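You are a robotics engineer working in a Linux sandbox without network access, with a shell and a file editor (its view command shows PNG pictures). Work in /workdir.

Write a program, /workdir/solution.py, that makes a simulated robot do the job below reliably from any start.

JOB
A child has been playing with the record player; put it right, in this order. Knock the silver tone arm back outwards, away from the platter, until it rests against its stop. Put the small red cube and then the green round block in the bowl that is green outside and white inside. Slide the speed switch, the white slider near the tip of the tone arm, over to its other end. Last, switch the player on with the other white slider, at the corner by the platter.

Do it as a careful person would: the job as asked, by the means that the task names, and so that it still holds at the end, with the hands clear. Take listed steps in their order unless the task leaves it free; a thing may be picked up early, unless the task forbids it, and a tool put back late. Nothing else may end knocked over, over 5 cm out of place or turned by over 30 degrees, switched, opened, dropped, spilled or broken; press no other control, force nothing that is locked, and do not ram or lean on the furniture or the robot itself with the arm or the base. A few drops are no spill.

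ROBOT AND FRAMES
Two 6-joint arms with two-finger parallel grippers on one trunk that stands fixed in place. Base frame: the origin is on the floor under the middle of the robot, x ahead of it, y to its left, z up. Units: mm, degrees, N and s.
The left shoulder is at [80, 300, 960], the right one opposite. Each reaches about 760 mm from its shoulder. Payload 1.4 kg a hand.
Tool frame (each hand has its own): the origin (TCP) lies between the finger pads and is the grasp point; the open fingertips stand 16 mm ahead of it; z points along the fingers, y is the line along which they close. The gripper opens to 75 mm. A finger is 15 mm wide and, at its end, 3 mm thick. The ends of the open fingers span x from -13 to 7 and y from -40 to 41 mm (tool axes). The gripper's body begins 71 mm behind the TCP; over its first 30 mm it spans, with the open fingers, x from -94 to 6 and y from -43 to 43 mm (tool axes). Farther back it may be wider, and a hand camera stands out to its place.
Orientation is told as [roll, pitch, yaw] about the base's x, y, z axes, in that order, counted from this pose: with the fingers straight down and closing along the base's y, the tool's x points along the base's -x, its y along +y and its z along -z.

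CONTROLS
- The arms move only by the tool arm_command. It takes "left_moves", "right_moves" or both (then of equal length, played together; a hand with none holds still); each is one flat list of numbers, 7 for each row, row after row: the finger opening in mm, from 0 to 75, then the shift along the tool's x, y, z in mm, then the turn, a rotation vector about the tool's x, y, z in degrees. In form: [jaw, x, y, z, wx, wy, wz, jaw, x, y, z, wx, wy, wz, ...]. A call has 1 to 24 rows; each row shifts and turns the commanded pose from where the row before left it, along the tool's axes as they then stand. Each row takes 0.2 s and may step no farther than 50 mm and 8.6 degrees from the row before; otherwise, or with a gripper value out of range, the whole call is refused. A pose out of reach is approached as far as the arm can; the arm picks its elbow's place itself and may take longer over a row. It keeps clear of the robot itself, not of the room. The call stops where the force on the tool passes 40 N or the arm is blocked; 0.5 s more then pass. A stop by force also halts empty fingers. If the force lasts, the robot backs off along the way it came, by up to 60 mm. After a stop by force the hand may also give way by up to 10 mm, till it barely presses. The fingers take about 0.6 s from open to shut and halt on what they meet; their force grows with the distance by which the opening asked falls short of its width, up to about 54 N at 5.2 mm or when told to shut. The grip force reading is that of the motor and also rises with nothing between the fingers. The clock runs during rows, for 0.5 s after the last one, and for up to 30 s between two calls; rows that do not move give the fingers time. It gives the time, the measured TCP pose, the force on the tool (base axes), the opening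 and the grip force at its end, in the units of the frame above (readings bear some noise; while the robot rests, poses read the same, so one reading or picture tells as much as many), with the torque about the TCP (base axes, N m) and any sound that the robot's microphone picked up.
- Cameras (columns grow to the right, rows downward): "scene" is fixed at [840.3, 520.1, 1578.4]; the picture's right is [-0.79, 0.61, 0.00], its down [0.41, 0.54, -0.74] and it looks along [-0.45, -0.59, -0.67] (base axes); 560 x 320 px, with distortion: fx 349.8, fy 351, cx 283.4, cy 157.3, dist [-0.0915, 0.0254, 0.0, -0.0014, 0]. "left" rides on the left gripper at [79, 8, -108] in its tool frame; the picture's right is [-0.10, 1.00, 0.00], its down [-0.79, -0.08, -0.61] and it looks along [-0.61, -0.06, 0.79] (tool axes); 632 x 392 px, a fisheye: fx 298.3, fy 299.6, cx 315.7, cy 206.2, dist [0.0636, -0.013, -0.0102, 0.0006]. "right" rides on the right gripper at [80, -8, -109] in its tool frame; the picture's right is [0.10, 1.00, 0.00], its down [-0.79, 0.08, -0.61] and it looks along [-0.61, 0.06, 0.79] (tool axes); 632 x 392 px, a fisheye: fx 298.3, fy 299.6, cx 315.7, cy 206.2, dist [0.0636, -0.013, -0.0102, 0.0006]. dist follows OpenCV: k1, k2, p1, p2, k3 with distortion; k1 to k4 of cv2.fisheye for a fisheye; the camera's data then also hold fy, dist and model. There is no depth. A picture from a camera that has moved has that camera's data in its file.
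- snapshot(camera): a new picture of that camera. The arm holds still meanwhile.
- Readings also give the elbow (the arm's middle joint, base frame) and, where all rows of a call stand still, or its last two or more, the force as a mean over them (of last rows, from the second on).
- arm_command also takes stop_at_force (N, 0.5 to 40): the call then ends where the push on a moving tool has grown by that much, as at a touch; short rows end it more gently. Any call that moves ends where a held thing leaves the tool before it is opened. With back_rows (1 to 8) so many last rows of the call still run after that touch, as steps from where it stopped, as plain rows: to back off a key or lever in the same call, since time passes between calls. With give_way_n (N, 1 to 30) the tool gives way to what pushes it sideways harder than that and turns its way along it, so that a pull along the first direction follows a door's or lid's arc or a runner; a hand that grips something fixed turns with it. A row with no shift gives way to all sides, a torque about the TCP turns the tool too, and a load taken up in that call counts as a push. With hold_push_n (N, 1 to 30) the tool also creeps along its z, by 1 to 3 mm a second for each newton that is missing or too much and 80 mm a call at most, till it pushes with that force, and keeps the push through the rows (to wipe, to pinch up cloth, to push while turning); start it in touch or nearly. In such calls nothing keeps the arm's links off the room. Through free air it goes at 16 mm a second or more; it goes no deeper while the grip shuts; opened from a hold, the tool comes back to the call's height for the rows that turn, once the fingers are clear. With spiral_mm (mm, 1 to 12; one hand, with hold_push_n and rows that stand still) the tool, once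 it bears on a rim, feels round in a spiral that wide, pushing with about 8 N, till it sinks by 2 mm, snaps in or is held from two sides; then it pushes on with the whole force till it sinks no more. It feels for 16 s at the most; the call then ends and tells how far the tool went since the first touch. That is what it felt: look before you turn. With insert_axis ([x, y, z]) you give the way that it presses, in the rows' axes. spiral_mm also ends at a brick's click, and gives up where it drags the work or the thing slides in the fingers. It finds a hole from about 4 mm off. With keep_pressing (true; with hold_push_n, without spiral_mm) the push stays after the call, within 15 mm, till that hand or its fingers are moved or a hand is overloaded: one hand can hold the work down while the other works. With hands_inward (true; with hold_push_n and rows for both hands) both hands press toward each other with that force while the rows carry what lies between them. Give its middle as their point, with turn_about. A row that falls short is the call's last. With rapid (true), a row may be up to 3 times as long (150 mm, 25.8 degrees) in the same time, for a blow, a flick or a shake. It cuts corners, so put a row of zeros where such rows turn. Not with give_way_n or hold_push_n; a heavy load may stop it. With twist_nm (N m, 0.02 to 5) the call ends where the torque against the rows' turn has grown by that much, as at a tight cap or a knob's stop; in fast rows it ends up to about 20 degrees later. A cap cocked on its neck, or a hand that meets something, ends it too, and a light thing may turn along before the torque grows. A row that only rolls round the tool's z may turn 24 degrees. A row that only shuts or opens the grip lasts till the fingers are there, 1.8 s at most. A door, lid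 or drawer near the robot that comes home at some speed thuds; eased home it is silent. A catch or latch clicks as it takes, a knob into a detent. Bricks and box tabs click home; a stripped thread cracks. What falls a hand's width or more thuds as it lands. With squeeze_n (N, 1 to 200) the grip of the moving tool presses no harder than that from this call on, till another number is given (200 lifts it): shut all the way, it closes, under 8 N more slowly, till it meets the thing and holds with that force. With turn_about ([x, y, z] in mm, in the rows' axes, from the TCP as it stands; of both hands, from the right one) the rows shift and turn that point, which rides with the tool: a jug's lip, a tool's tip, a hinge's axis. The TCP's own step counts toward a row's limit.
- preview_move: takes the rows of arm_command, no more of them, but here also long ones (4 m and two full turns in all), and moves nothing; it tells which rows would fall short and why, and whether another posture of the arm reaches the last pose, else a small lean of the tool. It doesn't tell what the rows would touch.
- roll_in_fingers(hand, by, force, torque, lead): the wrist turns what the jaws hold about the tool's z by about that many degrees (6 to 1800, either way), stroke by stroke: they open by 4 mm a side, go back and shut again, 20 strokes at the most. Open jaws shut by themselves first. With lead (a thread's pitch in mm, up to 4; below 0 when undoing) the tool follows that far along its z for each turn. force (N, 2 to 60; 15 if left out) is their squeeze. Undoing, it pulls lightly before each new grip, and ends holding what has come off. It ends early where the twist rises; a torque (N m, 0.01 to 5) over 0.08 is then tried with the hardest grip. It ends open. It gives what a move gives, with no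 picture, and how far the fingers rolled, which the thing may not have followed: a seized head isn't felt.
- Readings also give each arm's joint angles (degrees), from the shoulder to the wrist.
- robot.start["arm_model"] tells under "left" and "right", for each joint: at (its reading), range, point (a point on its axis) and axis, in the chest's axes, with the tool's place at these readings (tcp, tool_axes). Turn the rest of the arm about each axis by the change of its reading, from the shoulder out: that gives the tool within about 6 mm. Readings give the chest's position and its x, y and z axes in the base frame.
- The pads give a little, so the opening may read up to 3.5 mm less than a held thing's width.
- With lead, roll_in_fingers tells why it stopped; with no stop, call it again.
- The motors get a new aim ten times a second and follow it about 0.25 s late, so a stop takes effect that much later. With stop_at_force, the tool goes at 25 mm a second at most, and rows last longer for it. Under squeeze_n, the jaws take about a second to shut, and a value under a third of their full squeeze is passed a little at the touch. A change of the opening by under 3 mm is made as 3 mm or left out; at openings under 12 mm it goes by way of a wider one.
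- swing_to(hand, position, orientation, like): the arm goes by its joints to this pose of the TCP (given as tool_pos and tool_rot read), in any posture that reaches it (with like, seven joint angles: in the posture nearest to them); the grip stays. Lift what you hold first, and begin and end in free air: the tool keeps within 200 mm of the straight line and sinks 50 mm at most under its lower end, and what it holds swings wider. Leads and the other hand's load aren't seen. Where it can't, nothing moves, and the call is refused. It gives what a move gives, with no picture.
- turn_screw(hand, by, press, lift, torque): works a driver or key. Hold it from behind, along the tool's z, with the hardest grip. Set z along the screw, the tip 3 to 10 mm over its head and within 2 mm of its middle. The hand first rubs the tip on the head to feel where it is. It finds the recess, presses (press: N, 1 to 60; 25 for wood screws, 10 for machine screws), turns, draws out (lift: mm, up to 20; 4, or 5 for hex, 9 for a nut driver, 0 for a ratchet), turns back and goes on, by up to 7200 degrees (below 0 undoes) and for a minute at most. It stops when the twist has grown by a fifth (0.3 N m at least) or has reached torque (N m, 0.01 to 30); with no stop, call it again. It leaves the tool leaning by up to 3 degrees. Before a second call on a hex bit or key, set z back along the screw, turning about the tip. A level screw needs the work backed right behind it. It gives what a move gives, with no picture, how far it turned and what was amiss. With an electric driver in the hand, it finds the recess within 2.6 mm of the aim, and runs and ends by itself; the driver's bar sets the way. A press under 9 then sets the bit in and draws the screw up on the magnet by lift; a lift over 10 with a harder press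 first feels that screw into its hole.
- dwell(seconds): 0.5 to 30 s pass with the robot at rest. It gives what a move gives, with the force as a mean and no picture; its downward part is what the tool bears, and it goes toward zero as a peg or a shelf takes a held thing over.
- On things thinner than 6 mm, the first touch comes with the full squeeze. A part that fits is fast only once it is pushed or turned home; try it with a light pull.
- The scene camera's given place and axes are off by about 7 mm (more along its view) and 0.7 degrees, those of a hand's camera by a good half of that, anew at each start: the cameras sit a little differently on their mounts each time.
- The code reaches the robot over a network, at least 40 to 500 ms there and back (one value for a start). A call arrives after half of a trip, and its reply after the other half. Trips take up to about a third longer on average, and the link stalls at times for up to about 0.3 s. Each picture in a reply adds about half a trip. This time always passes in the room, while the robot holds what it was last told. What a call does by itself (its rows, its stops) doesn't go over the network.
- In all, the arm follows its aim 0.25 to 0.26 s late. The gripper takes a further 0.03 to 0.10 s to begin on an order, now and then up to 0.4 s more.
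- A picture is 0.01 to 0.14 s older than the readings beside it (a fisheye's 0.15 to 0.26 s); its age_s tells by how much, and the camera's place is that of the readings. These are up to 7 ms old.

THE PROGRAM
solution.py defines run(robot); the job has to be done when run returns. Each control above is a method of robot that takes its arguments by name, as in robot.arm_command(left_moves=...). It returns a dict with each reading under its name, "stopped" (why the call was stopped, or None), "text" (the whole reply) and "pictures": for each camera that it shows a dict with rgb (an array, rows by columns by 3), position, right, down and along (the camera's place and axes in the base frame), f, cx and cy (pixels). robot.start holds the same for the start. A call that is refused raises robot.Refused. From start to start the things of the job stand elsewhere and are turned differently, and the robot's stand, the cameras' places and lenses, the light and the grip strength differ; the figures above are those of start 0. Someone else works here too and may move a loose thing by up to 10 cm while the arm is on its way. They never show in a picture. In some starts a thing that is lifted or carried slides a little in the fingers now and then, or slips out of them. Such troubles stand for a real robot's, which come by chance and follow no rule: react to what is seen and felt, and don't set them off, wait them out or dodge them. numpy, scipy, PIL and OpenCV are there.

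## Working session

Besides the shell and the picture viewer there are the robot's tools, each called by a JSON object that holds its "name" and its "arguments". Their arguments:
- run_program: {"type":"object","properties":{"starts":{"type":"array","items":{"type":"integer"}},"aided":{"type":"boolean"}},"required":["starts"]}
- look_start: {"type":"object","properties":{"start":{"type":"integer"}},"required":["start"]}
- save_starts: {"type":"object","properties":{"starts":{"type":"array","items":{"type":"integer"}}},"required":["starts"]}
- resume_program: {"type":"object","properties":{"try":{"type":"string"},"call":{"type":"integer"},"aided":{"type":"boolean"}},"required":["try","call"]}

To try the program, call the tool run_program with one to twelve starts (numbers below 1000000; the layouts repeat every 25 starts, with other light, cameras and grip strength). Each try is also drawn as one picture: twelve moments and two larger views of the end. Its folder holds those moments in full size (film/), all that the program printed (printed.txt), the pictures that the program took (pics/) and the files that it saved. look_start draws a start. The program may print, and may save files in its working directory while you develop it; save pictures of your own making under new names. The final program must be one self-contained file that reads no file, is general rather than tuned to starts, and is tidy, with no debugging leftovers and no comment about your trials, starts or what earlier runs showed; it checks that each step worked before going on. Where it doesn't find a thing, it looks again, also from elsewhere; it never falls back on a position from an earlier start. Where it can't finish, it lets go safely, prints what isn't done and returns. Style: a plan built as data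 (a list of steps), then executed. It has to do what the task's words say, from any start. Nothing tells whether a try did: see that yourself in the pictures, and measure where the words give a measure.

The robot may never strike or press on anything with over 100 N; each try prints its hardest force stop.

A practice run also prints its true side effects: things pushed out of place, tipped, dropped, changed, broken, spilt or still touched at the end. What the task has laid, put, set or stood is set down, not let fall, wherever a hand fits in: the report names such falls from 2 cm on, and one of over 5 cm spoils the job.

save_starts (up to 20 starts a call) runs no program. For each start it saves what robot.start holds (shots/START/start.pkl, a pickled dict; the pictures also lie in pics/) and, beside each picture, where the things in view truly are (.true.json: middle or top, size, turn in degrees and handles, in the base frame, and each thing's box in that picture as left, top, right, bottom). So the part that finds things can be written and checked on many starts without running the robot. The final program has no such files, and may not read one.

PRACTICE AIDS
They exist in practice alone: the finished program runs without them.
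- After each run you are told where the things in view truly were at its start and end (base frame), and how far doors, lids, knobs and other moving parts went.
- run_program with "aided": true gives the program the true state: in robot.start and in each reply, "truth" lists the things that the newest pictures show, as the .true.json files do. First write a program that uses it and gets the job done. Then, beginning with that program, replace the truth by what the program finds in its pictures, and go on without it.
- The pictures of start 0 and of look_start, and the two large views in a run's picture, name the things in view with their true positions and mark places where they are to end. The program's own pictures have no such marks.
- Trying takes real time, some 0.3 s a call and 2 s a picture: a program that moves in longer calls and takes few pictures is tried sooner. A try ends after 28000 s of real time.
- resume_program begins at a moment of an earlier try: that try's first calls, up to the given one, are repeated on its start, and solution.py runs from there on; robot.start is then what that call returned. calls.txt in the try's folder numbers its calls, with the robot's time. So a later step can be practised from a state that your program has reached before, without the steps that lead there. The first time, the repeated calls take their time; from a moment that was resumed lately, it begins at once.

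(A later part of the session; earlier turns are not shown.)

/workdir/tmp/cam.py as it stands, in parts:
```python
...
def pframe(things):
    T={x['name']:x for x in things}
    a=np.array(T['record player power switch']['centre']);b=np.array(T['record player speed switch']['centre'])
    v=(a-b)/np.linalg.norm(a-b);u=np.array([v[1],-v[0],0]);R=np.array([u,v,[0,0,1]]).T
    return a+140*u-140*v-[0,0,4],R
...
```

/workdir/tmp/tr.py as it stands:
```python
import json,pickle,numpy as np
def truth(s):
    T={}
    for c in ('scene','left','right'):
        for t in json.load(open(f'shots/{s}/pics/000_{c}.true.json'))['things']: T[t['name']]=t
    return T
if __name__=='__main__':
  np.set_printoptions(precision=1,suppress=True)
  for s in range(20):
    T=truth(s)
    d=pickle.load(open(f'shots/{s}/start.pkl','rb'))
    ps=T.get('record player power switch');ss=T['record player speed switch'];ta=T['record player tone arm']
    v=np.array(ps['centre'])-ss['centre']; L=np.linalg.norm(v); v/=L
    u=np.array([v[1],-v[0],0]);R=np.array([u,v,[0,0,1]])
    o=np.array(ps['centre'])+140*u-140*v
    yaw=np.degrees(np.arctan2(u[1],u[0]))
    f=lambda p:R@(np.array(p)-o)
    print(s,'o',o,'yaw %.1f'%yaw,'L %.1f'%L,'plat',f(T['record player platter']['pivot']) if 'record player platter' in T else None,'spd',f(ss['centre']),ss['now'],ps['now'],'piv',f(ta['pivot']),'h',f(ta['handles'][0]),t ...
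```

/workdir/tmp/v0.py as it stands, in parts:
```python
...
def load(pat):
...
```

View /workdir/tmp/m0.png

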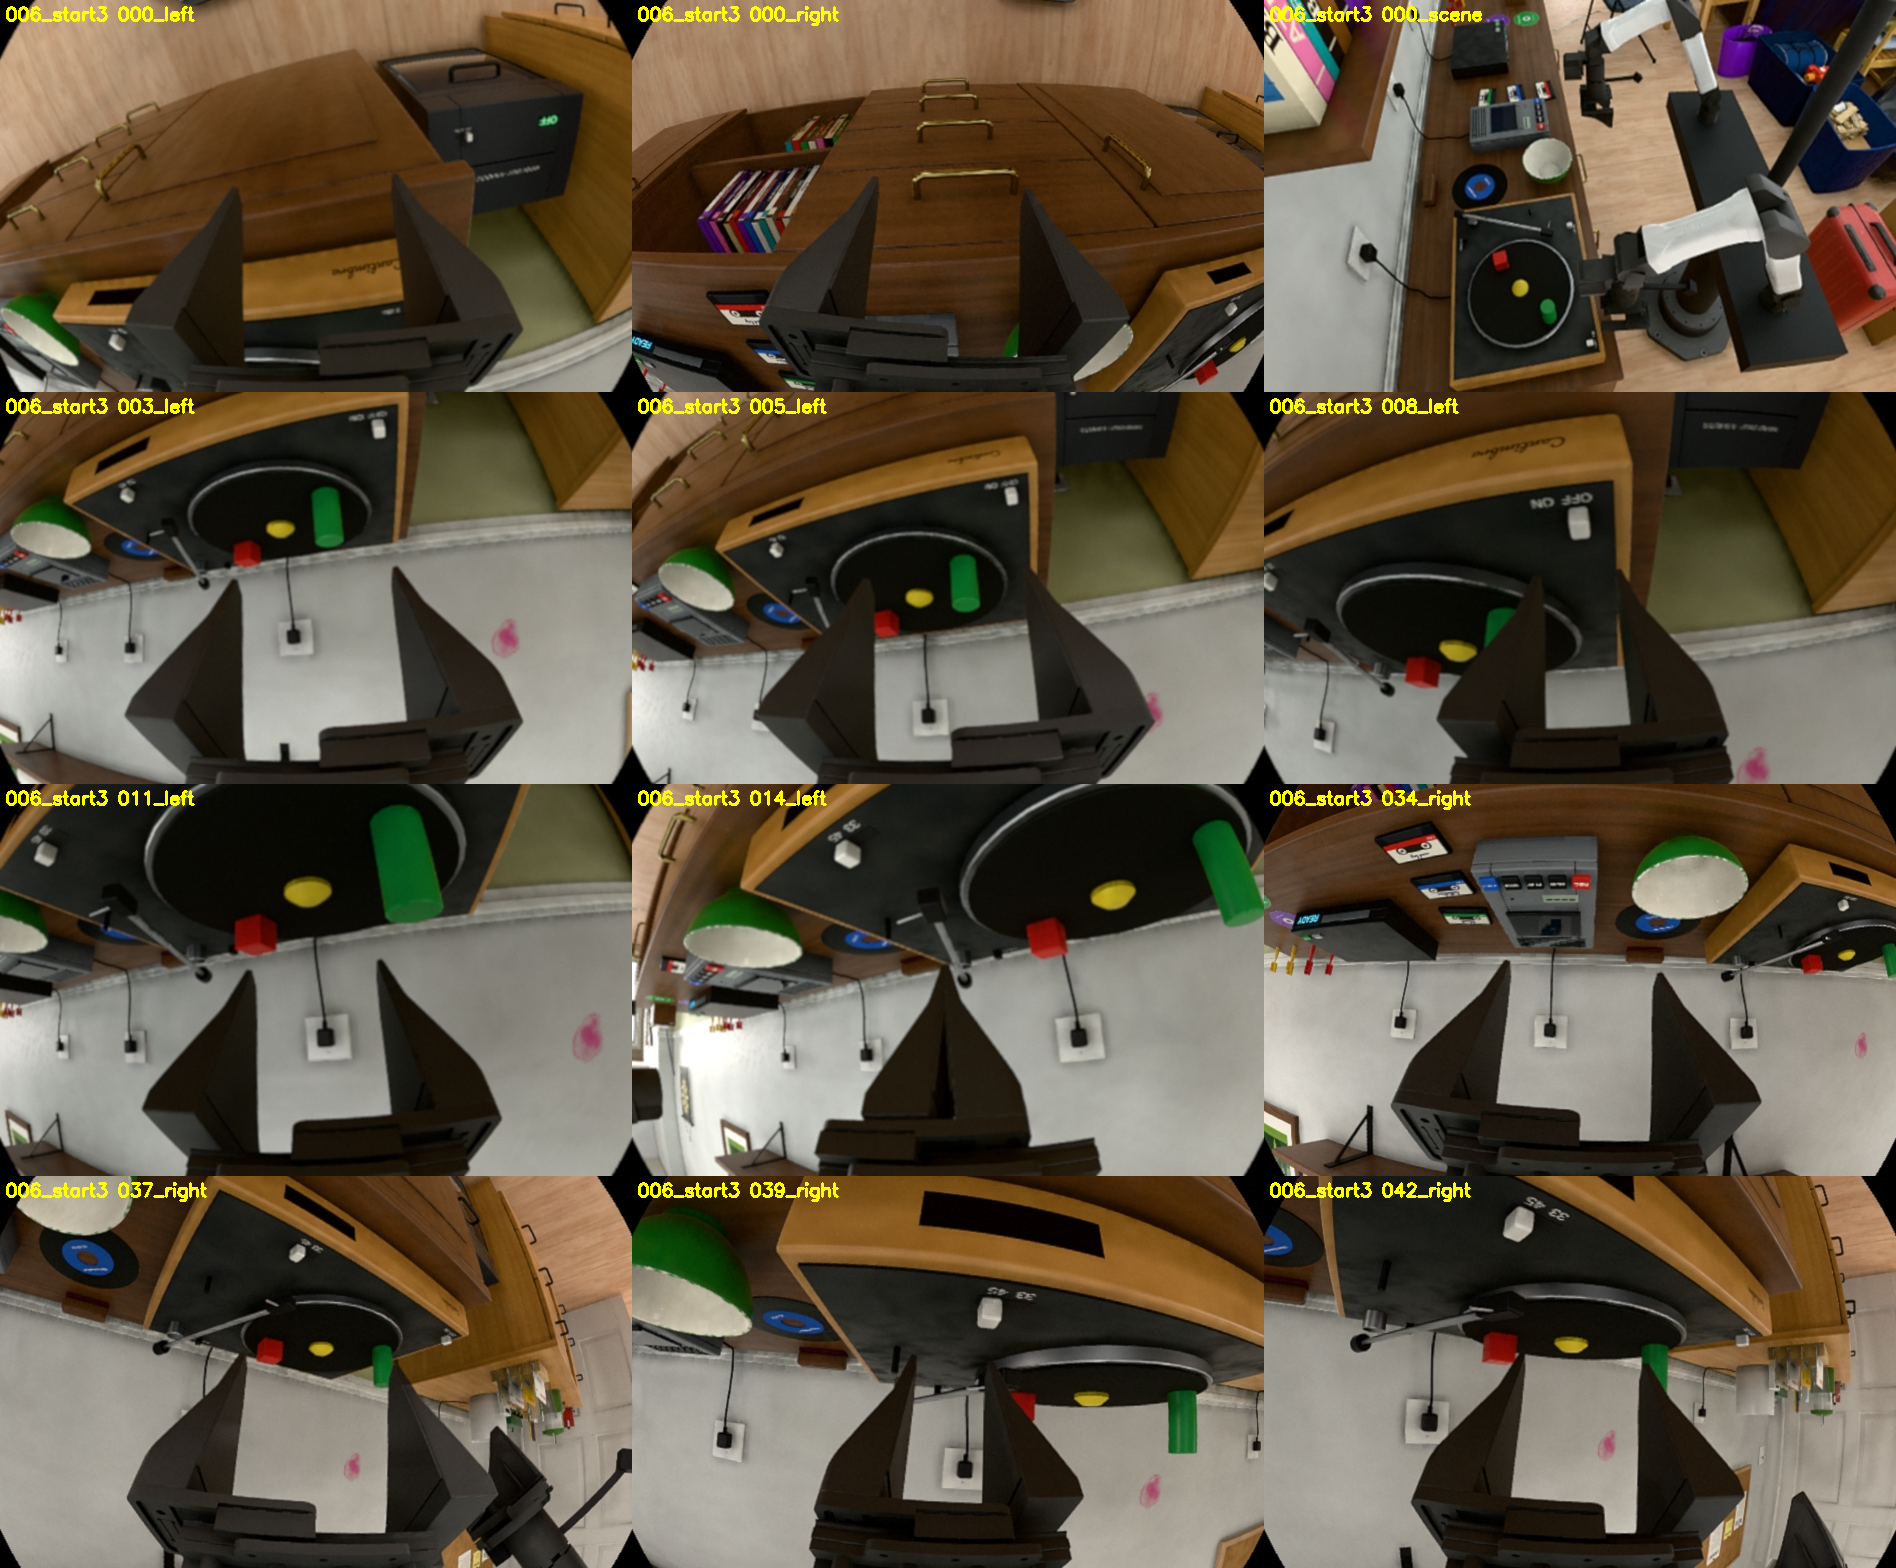

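```bash
cd /workdir && cat > tmp/lay.py <<'E'
from cam import *
import tr
for s in range(20):
    T=tr.truth(s);o,R=pframe(T.values());f=lambda p:R.T@(np.array(p)-o)
    print(s,'o',o.round(),'yaw %.0f'%np.degrees(np.arctan2(R[1,0],R[0,0])),'cube',f(T['cube block']['centre']).round(),'cyl',f(T['round block']['centre']).round(),'bowl',f(T['cereal bowl']['centre']).round(),T['cereal bowl']['size'],'L',f([60,300,960]).round(),'R',f([60,-300,960]).round())
E
python3 tmp/lay.py
```

```text
0 o [703.  65. 873.] yaw -5 cube [-23.  35.  30.] cyl [-9. 97. 45.] bowl [-119. -370.  -36.] [150.0, 148.0, 68.0] L [-661.  178.   87.] R [-609. -420.   87.]
1 o [699.  66. 860.] yaw -5 cube [  3. -52.  30.] cyl [-70.  46.  45.] bowl [-102. -404.  -36.] [150.0, 148.0, 68.0] L [-657.  175.  100.] R [-603. -422.  100.]
2 o [698.  99. 868.] yaw -5 cube [ 37. -85.  30.] cyl [-99.  19.  45.] bowl [-141. -342.  -36.] [150.0, 148.0, 68.0] L [-653.  144.   92.] R [-601. -454.   92.]
3 o [672. 235. 874.] yaw 6 cube [ 40. -68.  30.] cyl [-61.  74.  45.] bowl [-109. -380.  -36.] [150.0, 148.0, 68.0] L [-602.  131.   86.] R [-667. -465.   86.]
4 o [652. 143. 871.] yaw 5 cube [ -2. -95.  30.] cyl [-24.  48.  45.] bowl [-133. -372.  -36.] [150.0, 148.0, 68.0] L [-576.  208.   89.] R [-628. -389.   89.]
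5 o [493. 544. 874.] yaw 40 cube [38. -1. 30.] cyl [-5. 90. 45.] bowl [-110. -360.  -36.] [150.0, 148.0, 68.0] L [-488.   95.   86.] R [-878. -361.   86.]
6 o [679.  49. 880.] yaw 1 cube [ 12. -45.  30.] cyl [88. 10. 45.] bowl [-120. -362.  -36.] [150.0, 148.0, 68.0] L [-615.  260.   80.] R [-624. -340.   80.]
7 o [699. 184. 860.] yaw 4 cube [69. 19. 30.] cyl [-12.  97.  45.] bowl [-117. -368.  -36.] [150.0, 148.0, 68.0] L [-630.  159.  100.] R [-670. -440.  100.]
8 o [694. 159. 864.] yaw 1 cube [ 16. -57.  30.] cyl [-86. -40.  45.] bowl [-133. -370.  -36.] [150.0, 148.0, 68.0] L [-631.  156.   96.] R [-645. -444.   96.]
9 o [701. 149. 879.] yaw -0 cube [44.  6. 30.] cyl [37. 95. 45.] bowl [-142. -370.  -36.] [150.0, 148.0, 68.0] L [-641.  149.   81.] R [-639. -451.   81.]
10 o [667.  74. 877.] yaw -2 cube [ 2. 40. 30.] cyl [-73. -32.  45.] bowl [-153. -344.  -36.] [150.0, 148.0, 68.0] L [-615.  204.   83.] R [-594. -395.   83.]
11 o [696.  72. 867.] yaw -6 cube [ 81. -44.  30.] cyl [ 12. -77.  45.] bowl [-111. -354.  -36.] [150.0, 148.0, 68.0] L [-655.  165.   93.] R [-596. -433.   93.]
12 o [689. 152. 879.] yaw 3 cube [-66. -78.  30.] cyl [63. 18. 45.] bowl [-106. -354.  -36.] [150.0, 148.0, 68.0] L [-621.  179.   81.] R [-650. -421.   81.]
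13 o [659.  80. 879.] yaw 3 cube [ -7. -94.  30.] cyl [-12.  55.  45.] bowl [-133. -361.  -36.] [150.0, 148.0, 68.0] L [-587.  249.   81.] R [-617. -350.   81.]
14 o [695. 118. 867.] yaw 6 cube [10. 50. 30.] cyl [-66.  43.  45.] bowl [-137. -362.  -36.] [150.0, 148.0, 68.0] L [-614.  243.   93.] R [-673. -354.   93.]
15 o [715. -22. 862.] yaw -7 cube [ 78. -36.  31.] cyl [-17.  74.  46.] bowl [-131. -348.  -35.] [150.0, 148.0, 68.0] L [-688.  245.   98.] R [-619. -351.   98.]
16 o [690. 120. 866.] yaw -0 cube [ 2. 64. 30.] cyl [-36. -85.  45.] bowl [-107. -353.  -36.] [150.0, 148.0, 68.0] L [-631.  176.   94.] R [-627. -424.   94.]
17 o [704.  90. 865.] yaw -1 cube [-15.  41.  30.] cyl [ 0. 97. 45.] bowl [-139. -375.  -36.] [150.0, 148.0, 68.0] L [-648.  195.   95.] R [-634. -405.   95.]
18 o [756. 119. 869.] yaw -3 cube [ 34. -50.  30.] cyl [-19.  41.  45.] bowl [-106. -369.  -36.] [150.0, 148.0, 68.0] L [-706.  139.   91.] R [-670. -460.   91.]
19 o [700. 127. 876.] yaw -2 cube [ 44. -60.  30.] cyl [69. 17. 45.] bowl [-108. -382.  -36.] [150.0, 148.0, 68.0] L [-646.  149.   84.] R [-623. -451.   84.]
```

```bash
cd /workdir && cat > tmp/k2.py <<'E'
from cam import *
np.set_printoptions(precision=2)
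for s in (3,18):
    FR,st=pickle.load(open(f'runs/006_start{s}/fr.pkl','rb'))
    prev=None
    for side,q0,qc,q,F,qr in FR:
        if side=='left' or s==18:print(side[0],'mv',np.round(qc-q0,1),'lag',qc-q,'ik-read',q-qr, 'bend %.0f'%(q[2]-13.8))
print(st['arm_model']['left'])
import tr
for s in (0,3):print([ (k,t.get('foot_top_z')) for k,t in tr.truth(s).items() if 'foot_top_z' in t])
E
python3 tmp/k2.py; python3 - <<'E'
import cv2,numpy as np
ims=[cv2.imread(f'/workdir/shots/{s}/pics/000_scene.png') for s in range(20)]
for s,i in enumerate(ims):cv2.putText(i,str(s),(5,25),0,.9,(0,255,255),2)
cv2.imwrite('/workdir/tmp/m0.png',cv2.resize(np.vstack([np.hstack(ims[i:i+4]) for i in range(0,20,4)]),None,fx=.88,fy=.88,interpolation=cv2.INTER_AREA))
E
```

```text
Traceback (most recent call last):
  File "/workdir/tmp/k2.py", line 7, in <module>
    if side=='left' or s==18:print(side[0],'mv',np.round(qc-q0,1),'lag',qc-q,'ik-read',q-qr, 'bend %.0f'%(q[2]-13.8))
                                                                                       ~^~~
ValueError: operands could not be broadcast together with shapes (6,) (7,) 
```

View /workdir/tmp/m0.png

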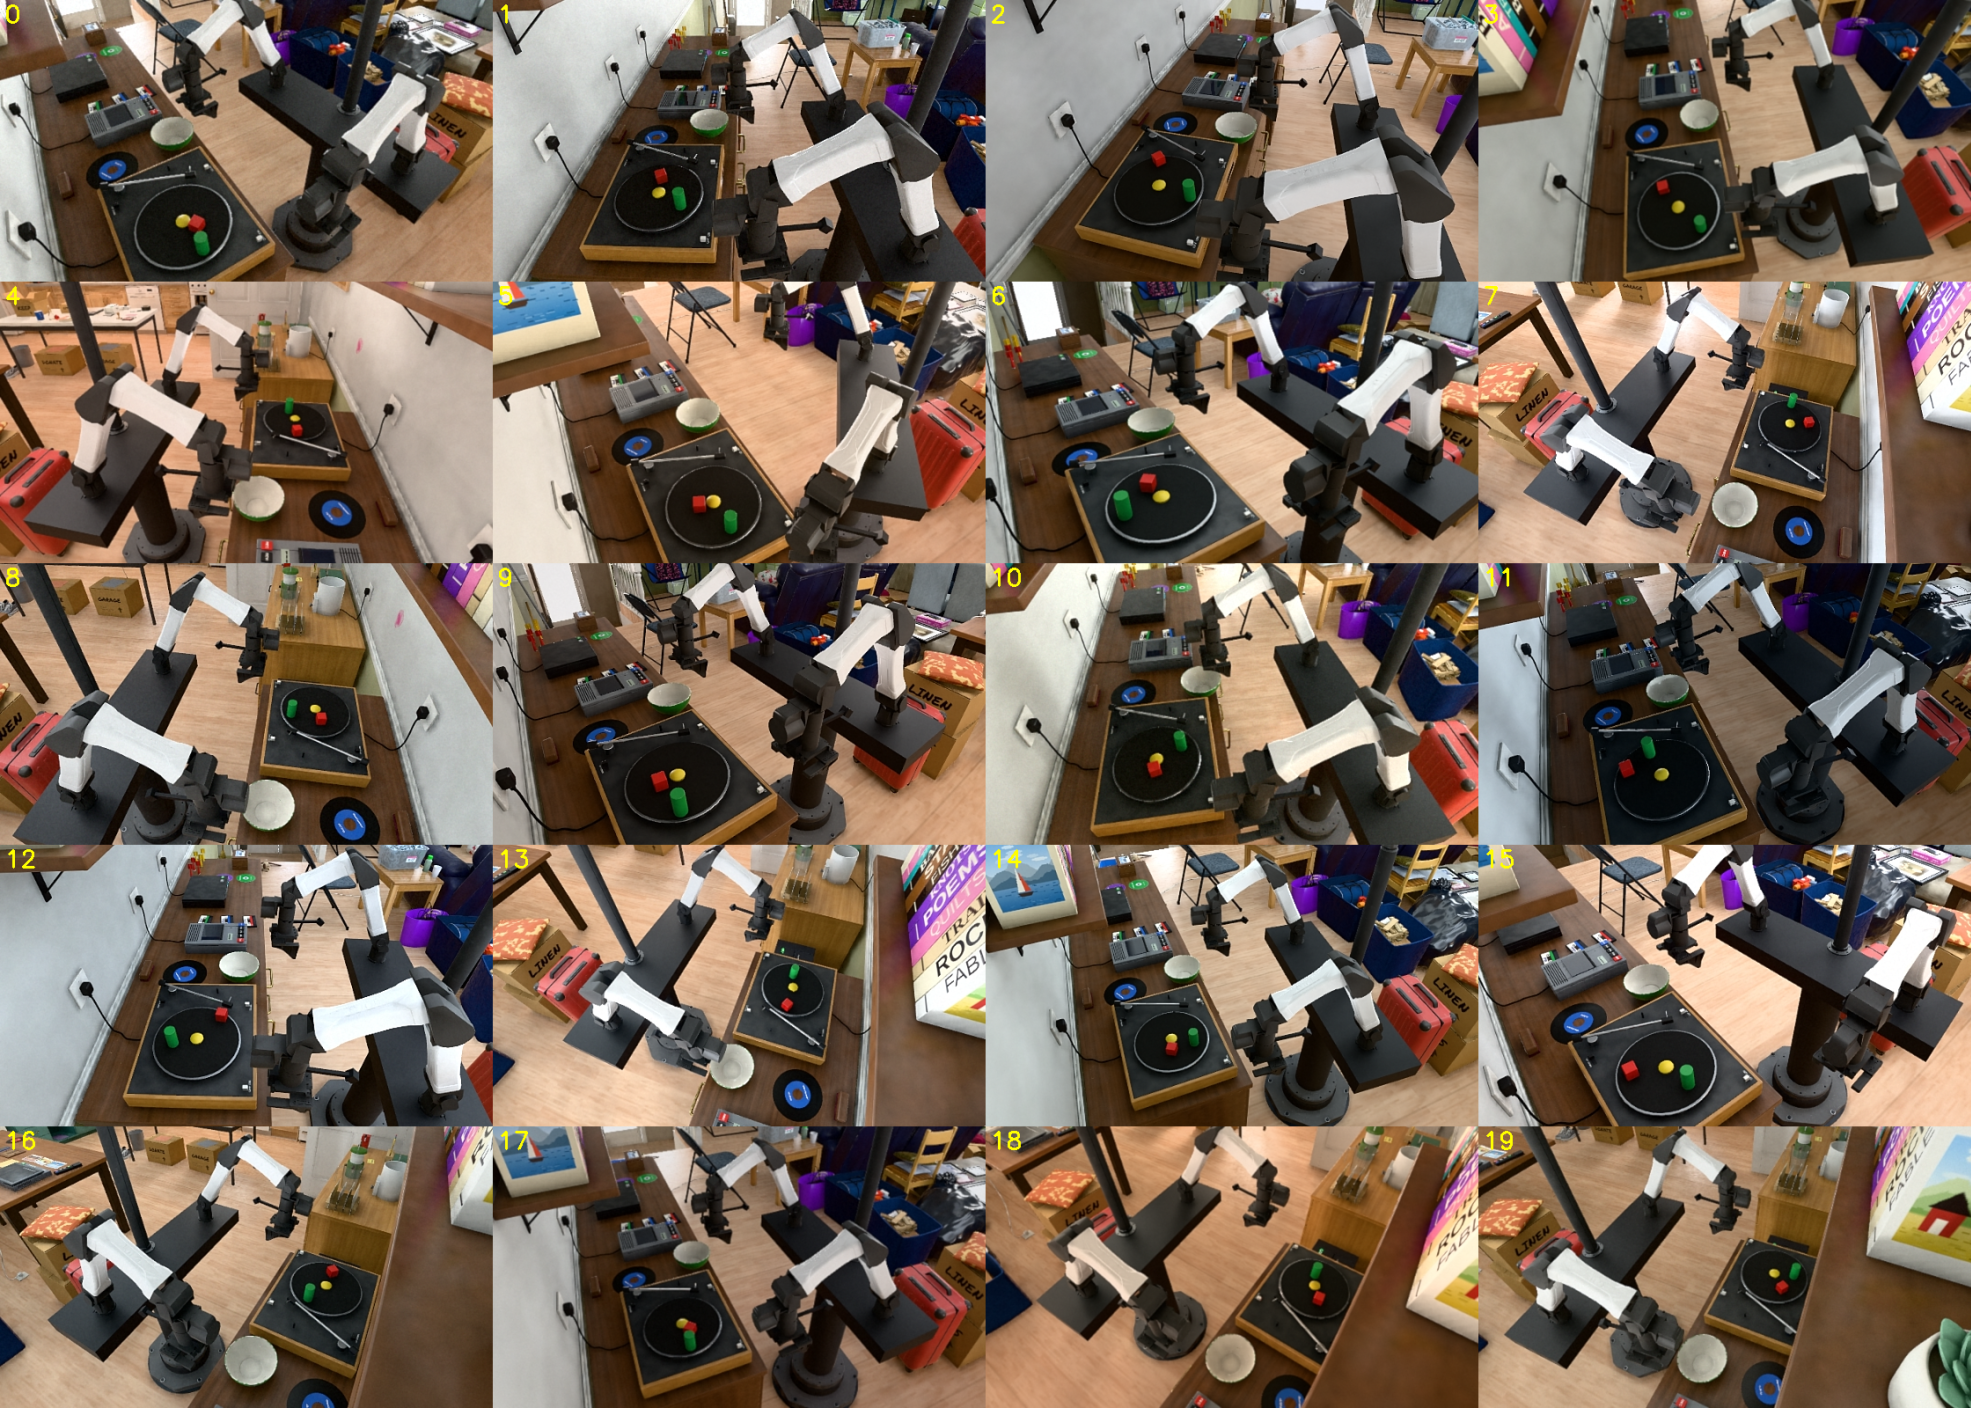

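```bash
cd /workdir && cat > tmp/k2.py <<'E'
from cam import *
np.set_printoptions(precision=2)
for s in (18,):
    FR,st=pickle.load(open(f'runs/006_start{s}/fr.pkl','rb'))
    for side,q0,qc,q,F,qr in FR[:22]:
        print(side[0],'mv',np.round(qc-q0,1),'lag',qc-q,'ik',q.round(1),'read',qr)
print(st['arm_model']['left'])
E
python3 tmp/k2.py
```

```text
l mv [ -9.9  41.  -56.5  30.1  -0.   -0.2] lag [-0.37  0.    0.25  0.14 -0.23  0.05] ik [-9.  38.7 39.4 75.5  0.2 -0.1] read [ 9.  38.5  0.  39.6 75.4 90.2  0.1]
l mv [  5.6  20.2  -7.3 -14.5  -0.3   0.1] lag [ 0.22 -0.15  1.39 -0.94 -0.01 -0.16] ik [-3.6 59.1 30.8 61.9 -0.   0.2] read [ 3.5 58.8  0.  31.3 61.6 90.  -0.3]
l mv [ -3.8 -11.9   8.3  -6.1   0.   -0.2] lag [-0.13 -0.37 -0.25 -0.08 -0.03  0.04] ik [-7.3 47.6 39.3 55.9  0.  -0. ] read [ 7.2 47.6  0.  39.2 55.9 90.   0. ]
l mv [ -6.9   3.5   5.3 -23.5  -0.    0. ] lag [-0.42  0.59 -0.54  0.34  0.04  0.05] ik [-13.8  50.5  45.1  32.   -0.   -0. ] read [13.8 50.6  0.  44.8 32.2 90.   0. ]
l mv [-11.3  -0.4  -1.2   6.    0.    0. ] lag [-0.32 -0.31 -2.28  1.4   0.13  0.07] ik [-24.8  50.4  46.2  36.6  -0.1  -0.1] read [24.8 50.3  0.  46.2 36.7 89.9  0.1]
l mv [  0.3  39.4 -45.3   2.1  -0.1  -0.4] lag [ 0.16  1.4  -2.07  1.47 -0.01 -0.19] ik [ 0.5 36.2 53.6 45.5  0.   0.2] read [-0.5 36.2  0.  53.4 45.6 90.  -0.2]
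l mv [ 0.2  0.4  0.1  0.2 -0.  -0.2] lag [ 0.15  0.36 -0.52  0.36 -0.02 -0.19] ik [ 0.5 36.2 54.2 45.4  0.   0.2] read [-0.5 36.2  0.  54.2 45.4 90.  -0.2]
l mv [ 0.  -2.3  6.  -3.6 -0.  -0.2] lag [ 0.06 -1.02  0.29 -0.47 -0.04 -0.18] ik [ 0.4 35.  60.  42.3  0.   0.2] read [-0.4 34.9  0.  60.1 42.2 90.1 -0.2]
l mv [ 0.3  3.4 -9.6  5.  -0.  -0.2] lag [ 0.09  0.54 -0.48  0.44  0.03 -0.13] ik [ 0.7 37.8 50.8 46.9 -0.   0.1] read [-0.7 37.8  0.  50.9 46.9 90.1 -0.1]
l mv [-0.8  1.4 -6.6  5.7  0.  -0.1] lag [-0.37  0.17  0.56 -0.03 -0.03 -0.17] ik [ 0.2 39.1 43.7 52.6  0.   0.2] read [-0.2 39.   0.  43.7 52.6 90.  -0.2]
l mv [-0.1 -2.5  8.5 -5.3 -0.  -0.2] lag [-0.12 -0.75 -0.08 -0.17 -0.06 -0.15] ik [ 0.3 37.4 52.2 47.4  0.1  0.1] read [-0.3 37.4  0.  52.1 47.5 90.  -0.2]
l mv [ 0.8  0.4  1.4 -2.8 -0.1 -0.1] lag [ 0.29  0.14  0.62 -0.35 -0.02  0.02] ik [ 0.8 37.6 53.  45.   0.  -0. ] read [-0.8 37.6  0.  53.  45.  90.   0. ]
l mv [-0.2  2.  -5.9  4.3 -0.   0. ] lag [-0.04  0.66 -0.38  0.32  0.07  0.03] ik [ 0.7 38.9 47.5 48.9 -0.1 -0. ] read [-0.7 38.9  0.  47.5 48.9 89.9  0. ]
l mv [-1.3 -6.8 13.1 -5.7  0.1  0. ] lag [-0.24 -0.81  0.25 -0.23 -0.    0.  ] ik [-0.4 32.9 60.4 43.5  0.  -0. ] read [ 0.4 32.9  0.  60.4 43.5 90.   0. ]
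l mv [  0.8   5.1 -10.9   5.   -0.    0. ] lag [ 0.31  1.22 -1.79  1.17 -0.01  0.02] ik [ 0.1 36.8 51.3 47.3  0.  -0. ] read [-0.1 36.7  0.  51.5 47.2 89.9  0. ]
l mv [  2.3   7.1 -14.2   7.8  -0.    0. ] lag [ 0.3   1.3  -1.52  1.12 -0.12 -0.08] ik [ 2.1 42.6 38.6 53.9  0.1  0.1] read [-2.1 42.6  0.  38.6 54.  90.2  0. ]
r mv [ 30.3  46.8 -64.2  24.3  -0.2   0. ] lag [ 0.12 -0.19  1.6  -0.81  0.27 -0.25] ik [29.8 44.4 31.2 69.8 -0.3  0.3] read [29.8 44.2  0.  31.6 69.6 90.3  0.3]
r mv [  2.2  13.2   9.1 -27.8 -24.3  26. ] lag [ 0.4   1.25 -1.93  0.7  -0.5   0.36] ik [ 31.6  56.3  42.2  41.3 -24.1  25.9] read [ 31.6  56.3   0.   42.2  41.3 114.2  25.9]
r mv [ -0.3   0.3 -10.4   2.3  24.1 -25.9] lag [-0.16  1.22 -1.17  0.74  0.4  -0.53] ik [31.4 55.3 33.  42.9 -0.4  0.5] read [31.4 55.2  0.  33.3 42.7 90.3  0.5]
r mv [-25.5  -9.3  14.5  10.6   0.4  -0.5] lag [ 0.07  1.22 -1.37  0.85 -0.02  0.03] ik [ 5.9 44.8 48.8 52.7  0.  -0. ] read [ 5.9 44.8  0.  48.8 52.7 90.   0. ]
r mv [ -0.3  39.4 -45.3   1.9   0.    0.1] lag [-0.19 -0.66  2.22 -1.27  0.02 -0.02] ik [ 0.  38.2 49.3 48.2 -0.   0. ] read [ 0.  38.1  0.  49.5 48.1 90.   0. ]
r mv [ 0.2 -1.5  2.9 -1.1  0.  -0. ] lag [ 0.04 -0.93  0.72 -0.19  0.06 -0.06] ik [ 0.2 37.6 51.4 47.4 -0.1  0.1] read [ 0.2 37.6  0.  51.5 47.4 90.   0. ]
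{'at': [-0.32, 26.79, 0.0, 93.23, 59.65, 90.46, -0.32], 'range': [[-148.0, 173.0], [-88.0, 118.0], [0.0, 0.0], [2.0, 175.0], [-88.0, 88.0], [2.0, 178.0], [-118.0, 118.0]], 'point': [[60.0, 300.0, -40.9], [80.0, 300.1, 0.0], [80.0, 300.1, 0.0], [199.0, 300.8, 235.7], [441.1, 302.1, 165.0], [481.1, 302.4, 91.3], [441.8, 302.4, 55.7]], 'axis': [[0.0, 0.0, -1.0], [-0.0056, 1.0, 0.0], [0.0, 0.0, 0.0], [-0.0056, 1.0, 0.0], [-0.0056, 1.0, 0.0], [1.0, 0.0056, 0.0058], [-0.0057, -0.0081, 1.0]], 'slides': [False, False, False, False, False, False, False], 'tcp': [398.5, 303.5, -75.5], 'tool_axes': [[-1.0, 0.0, -0.0057], [-0.0001, 1.0, 0.0081], [0.0057, 0.0081, -1.0]]}
```

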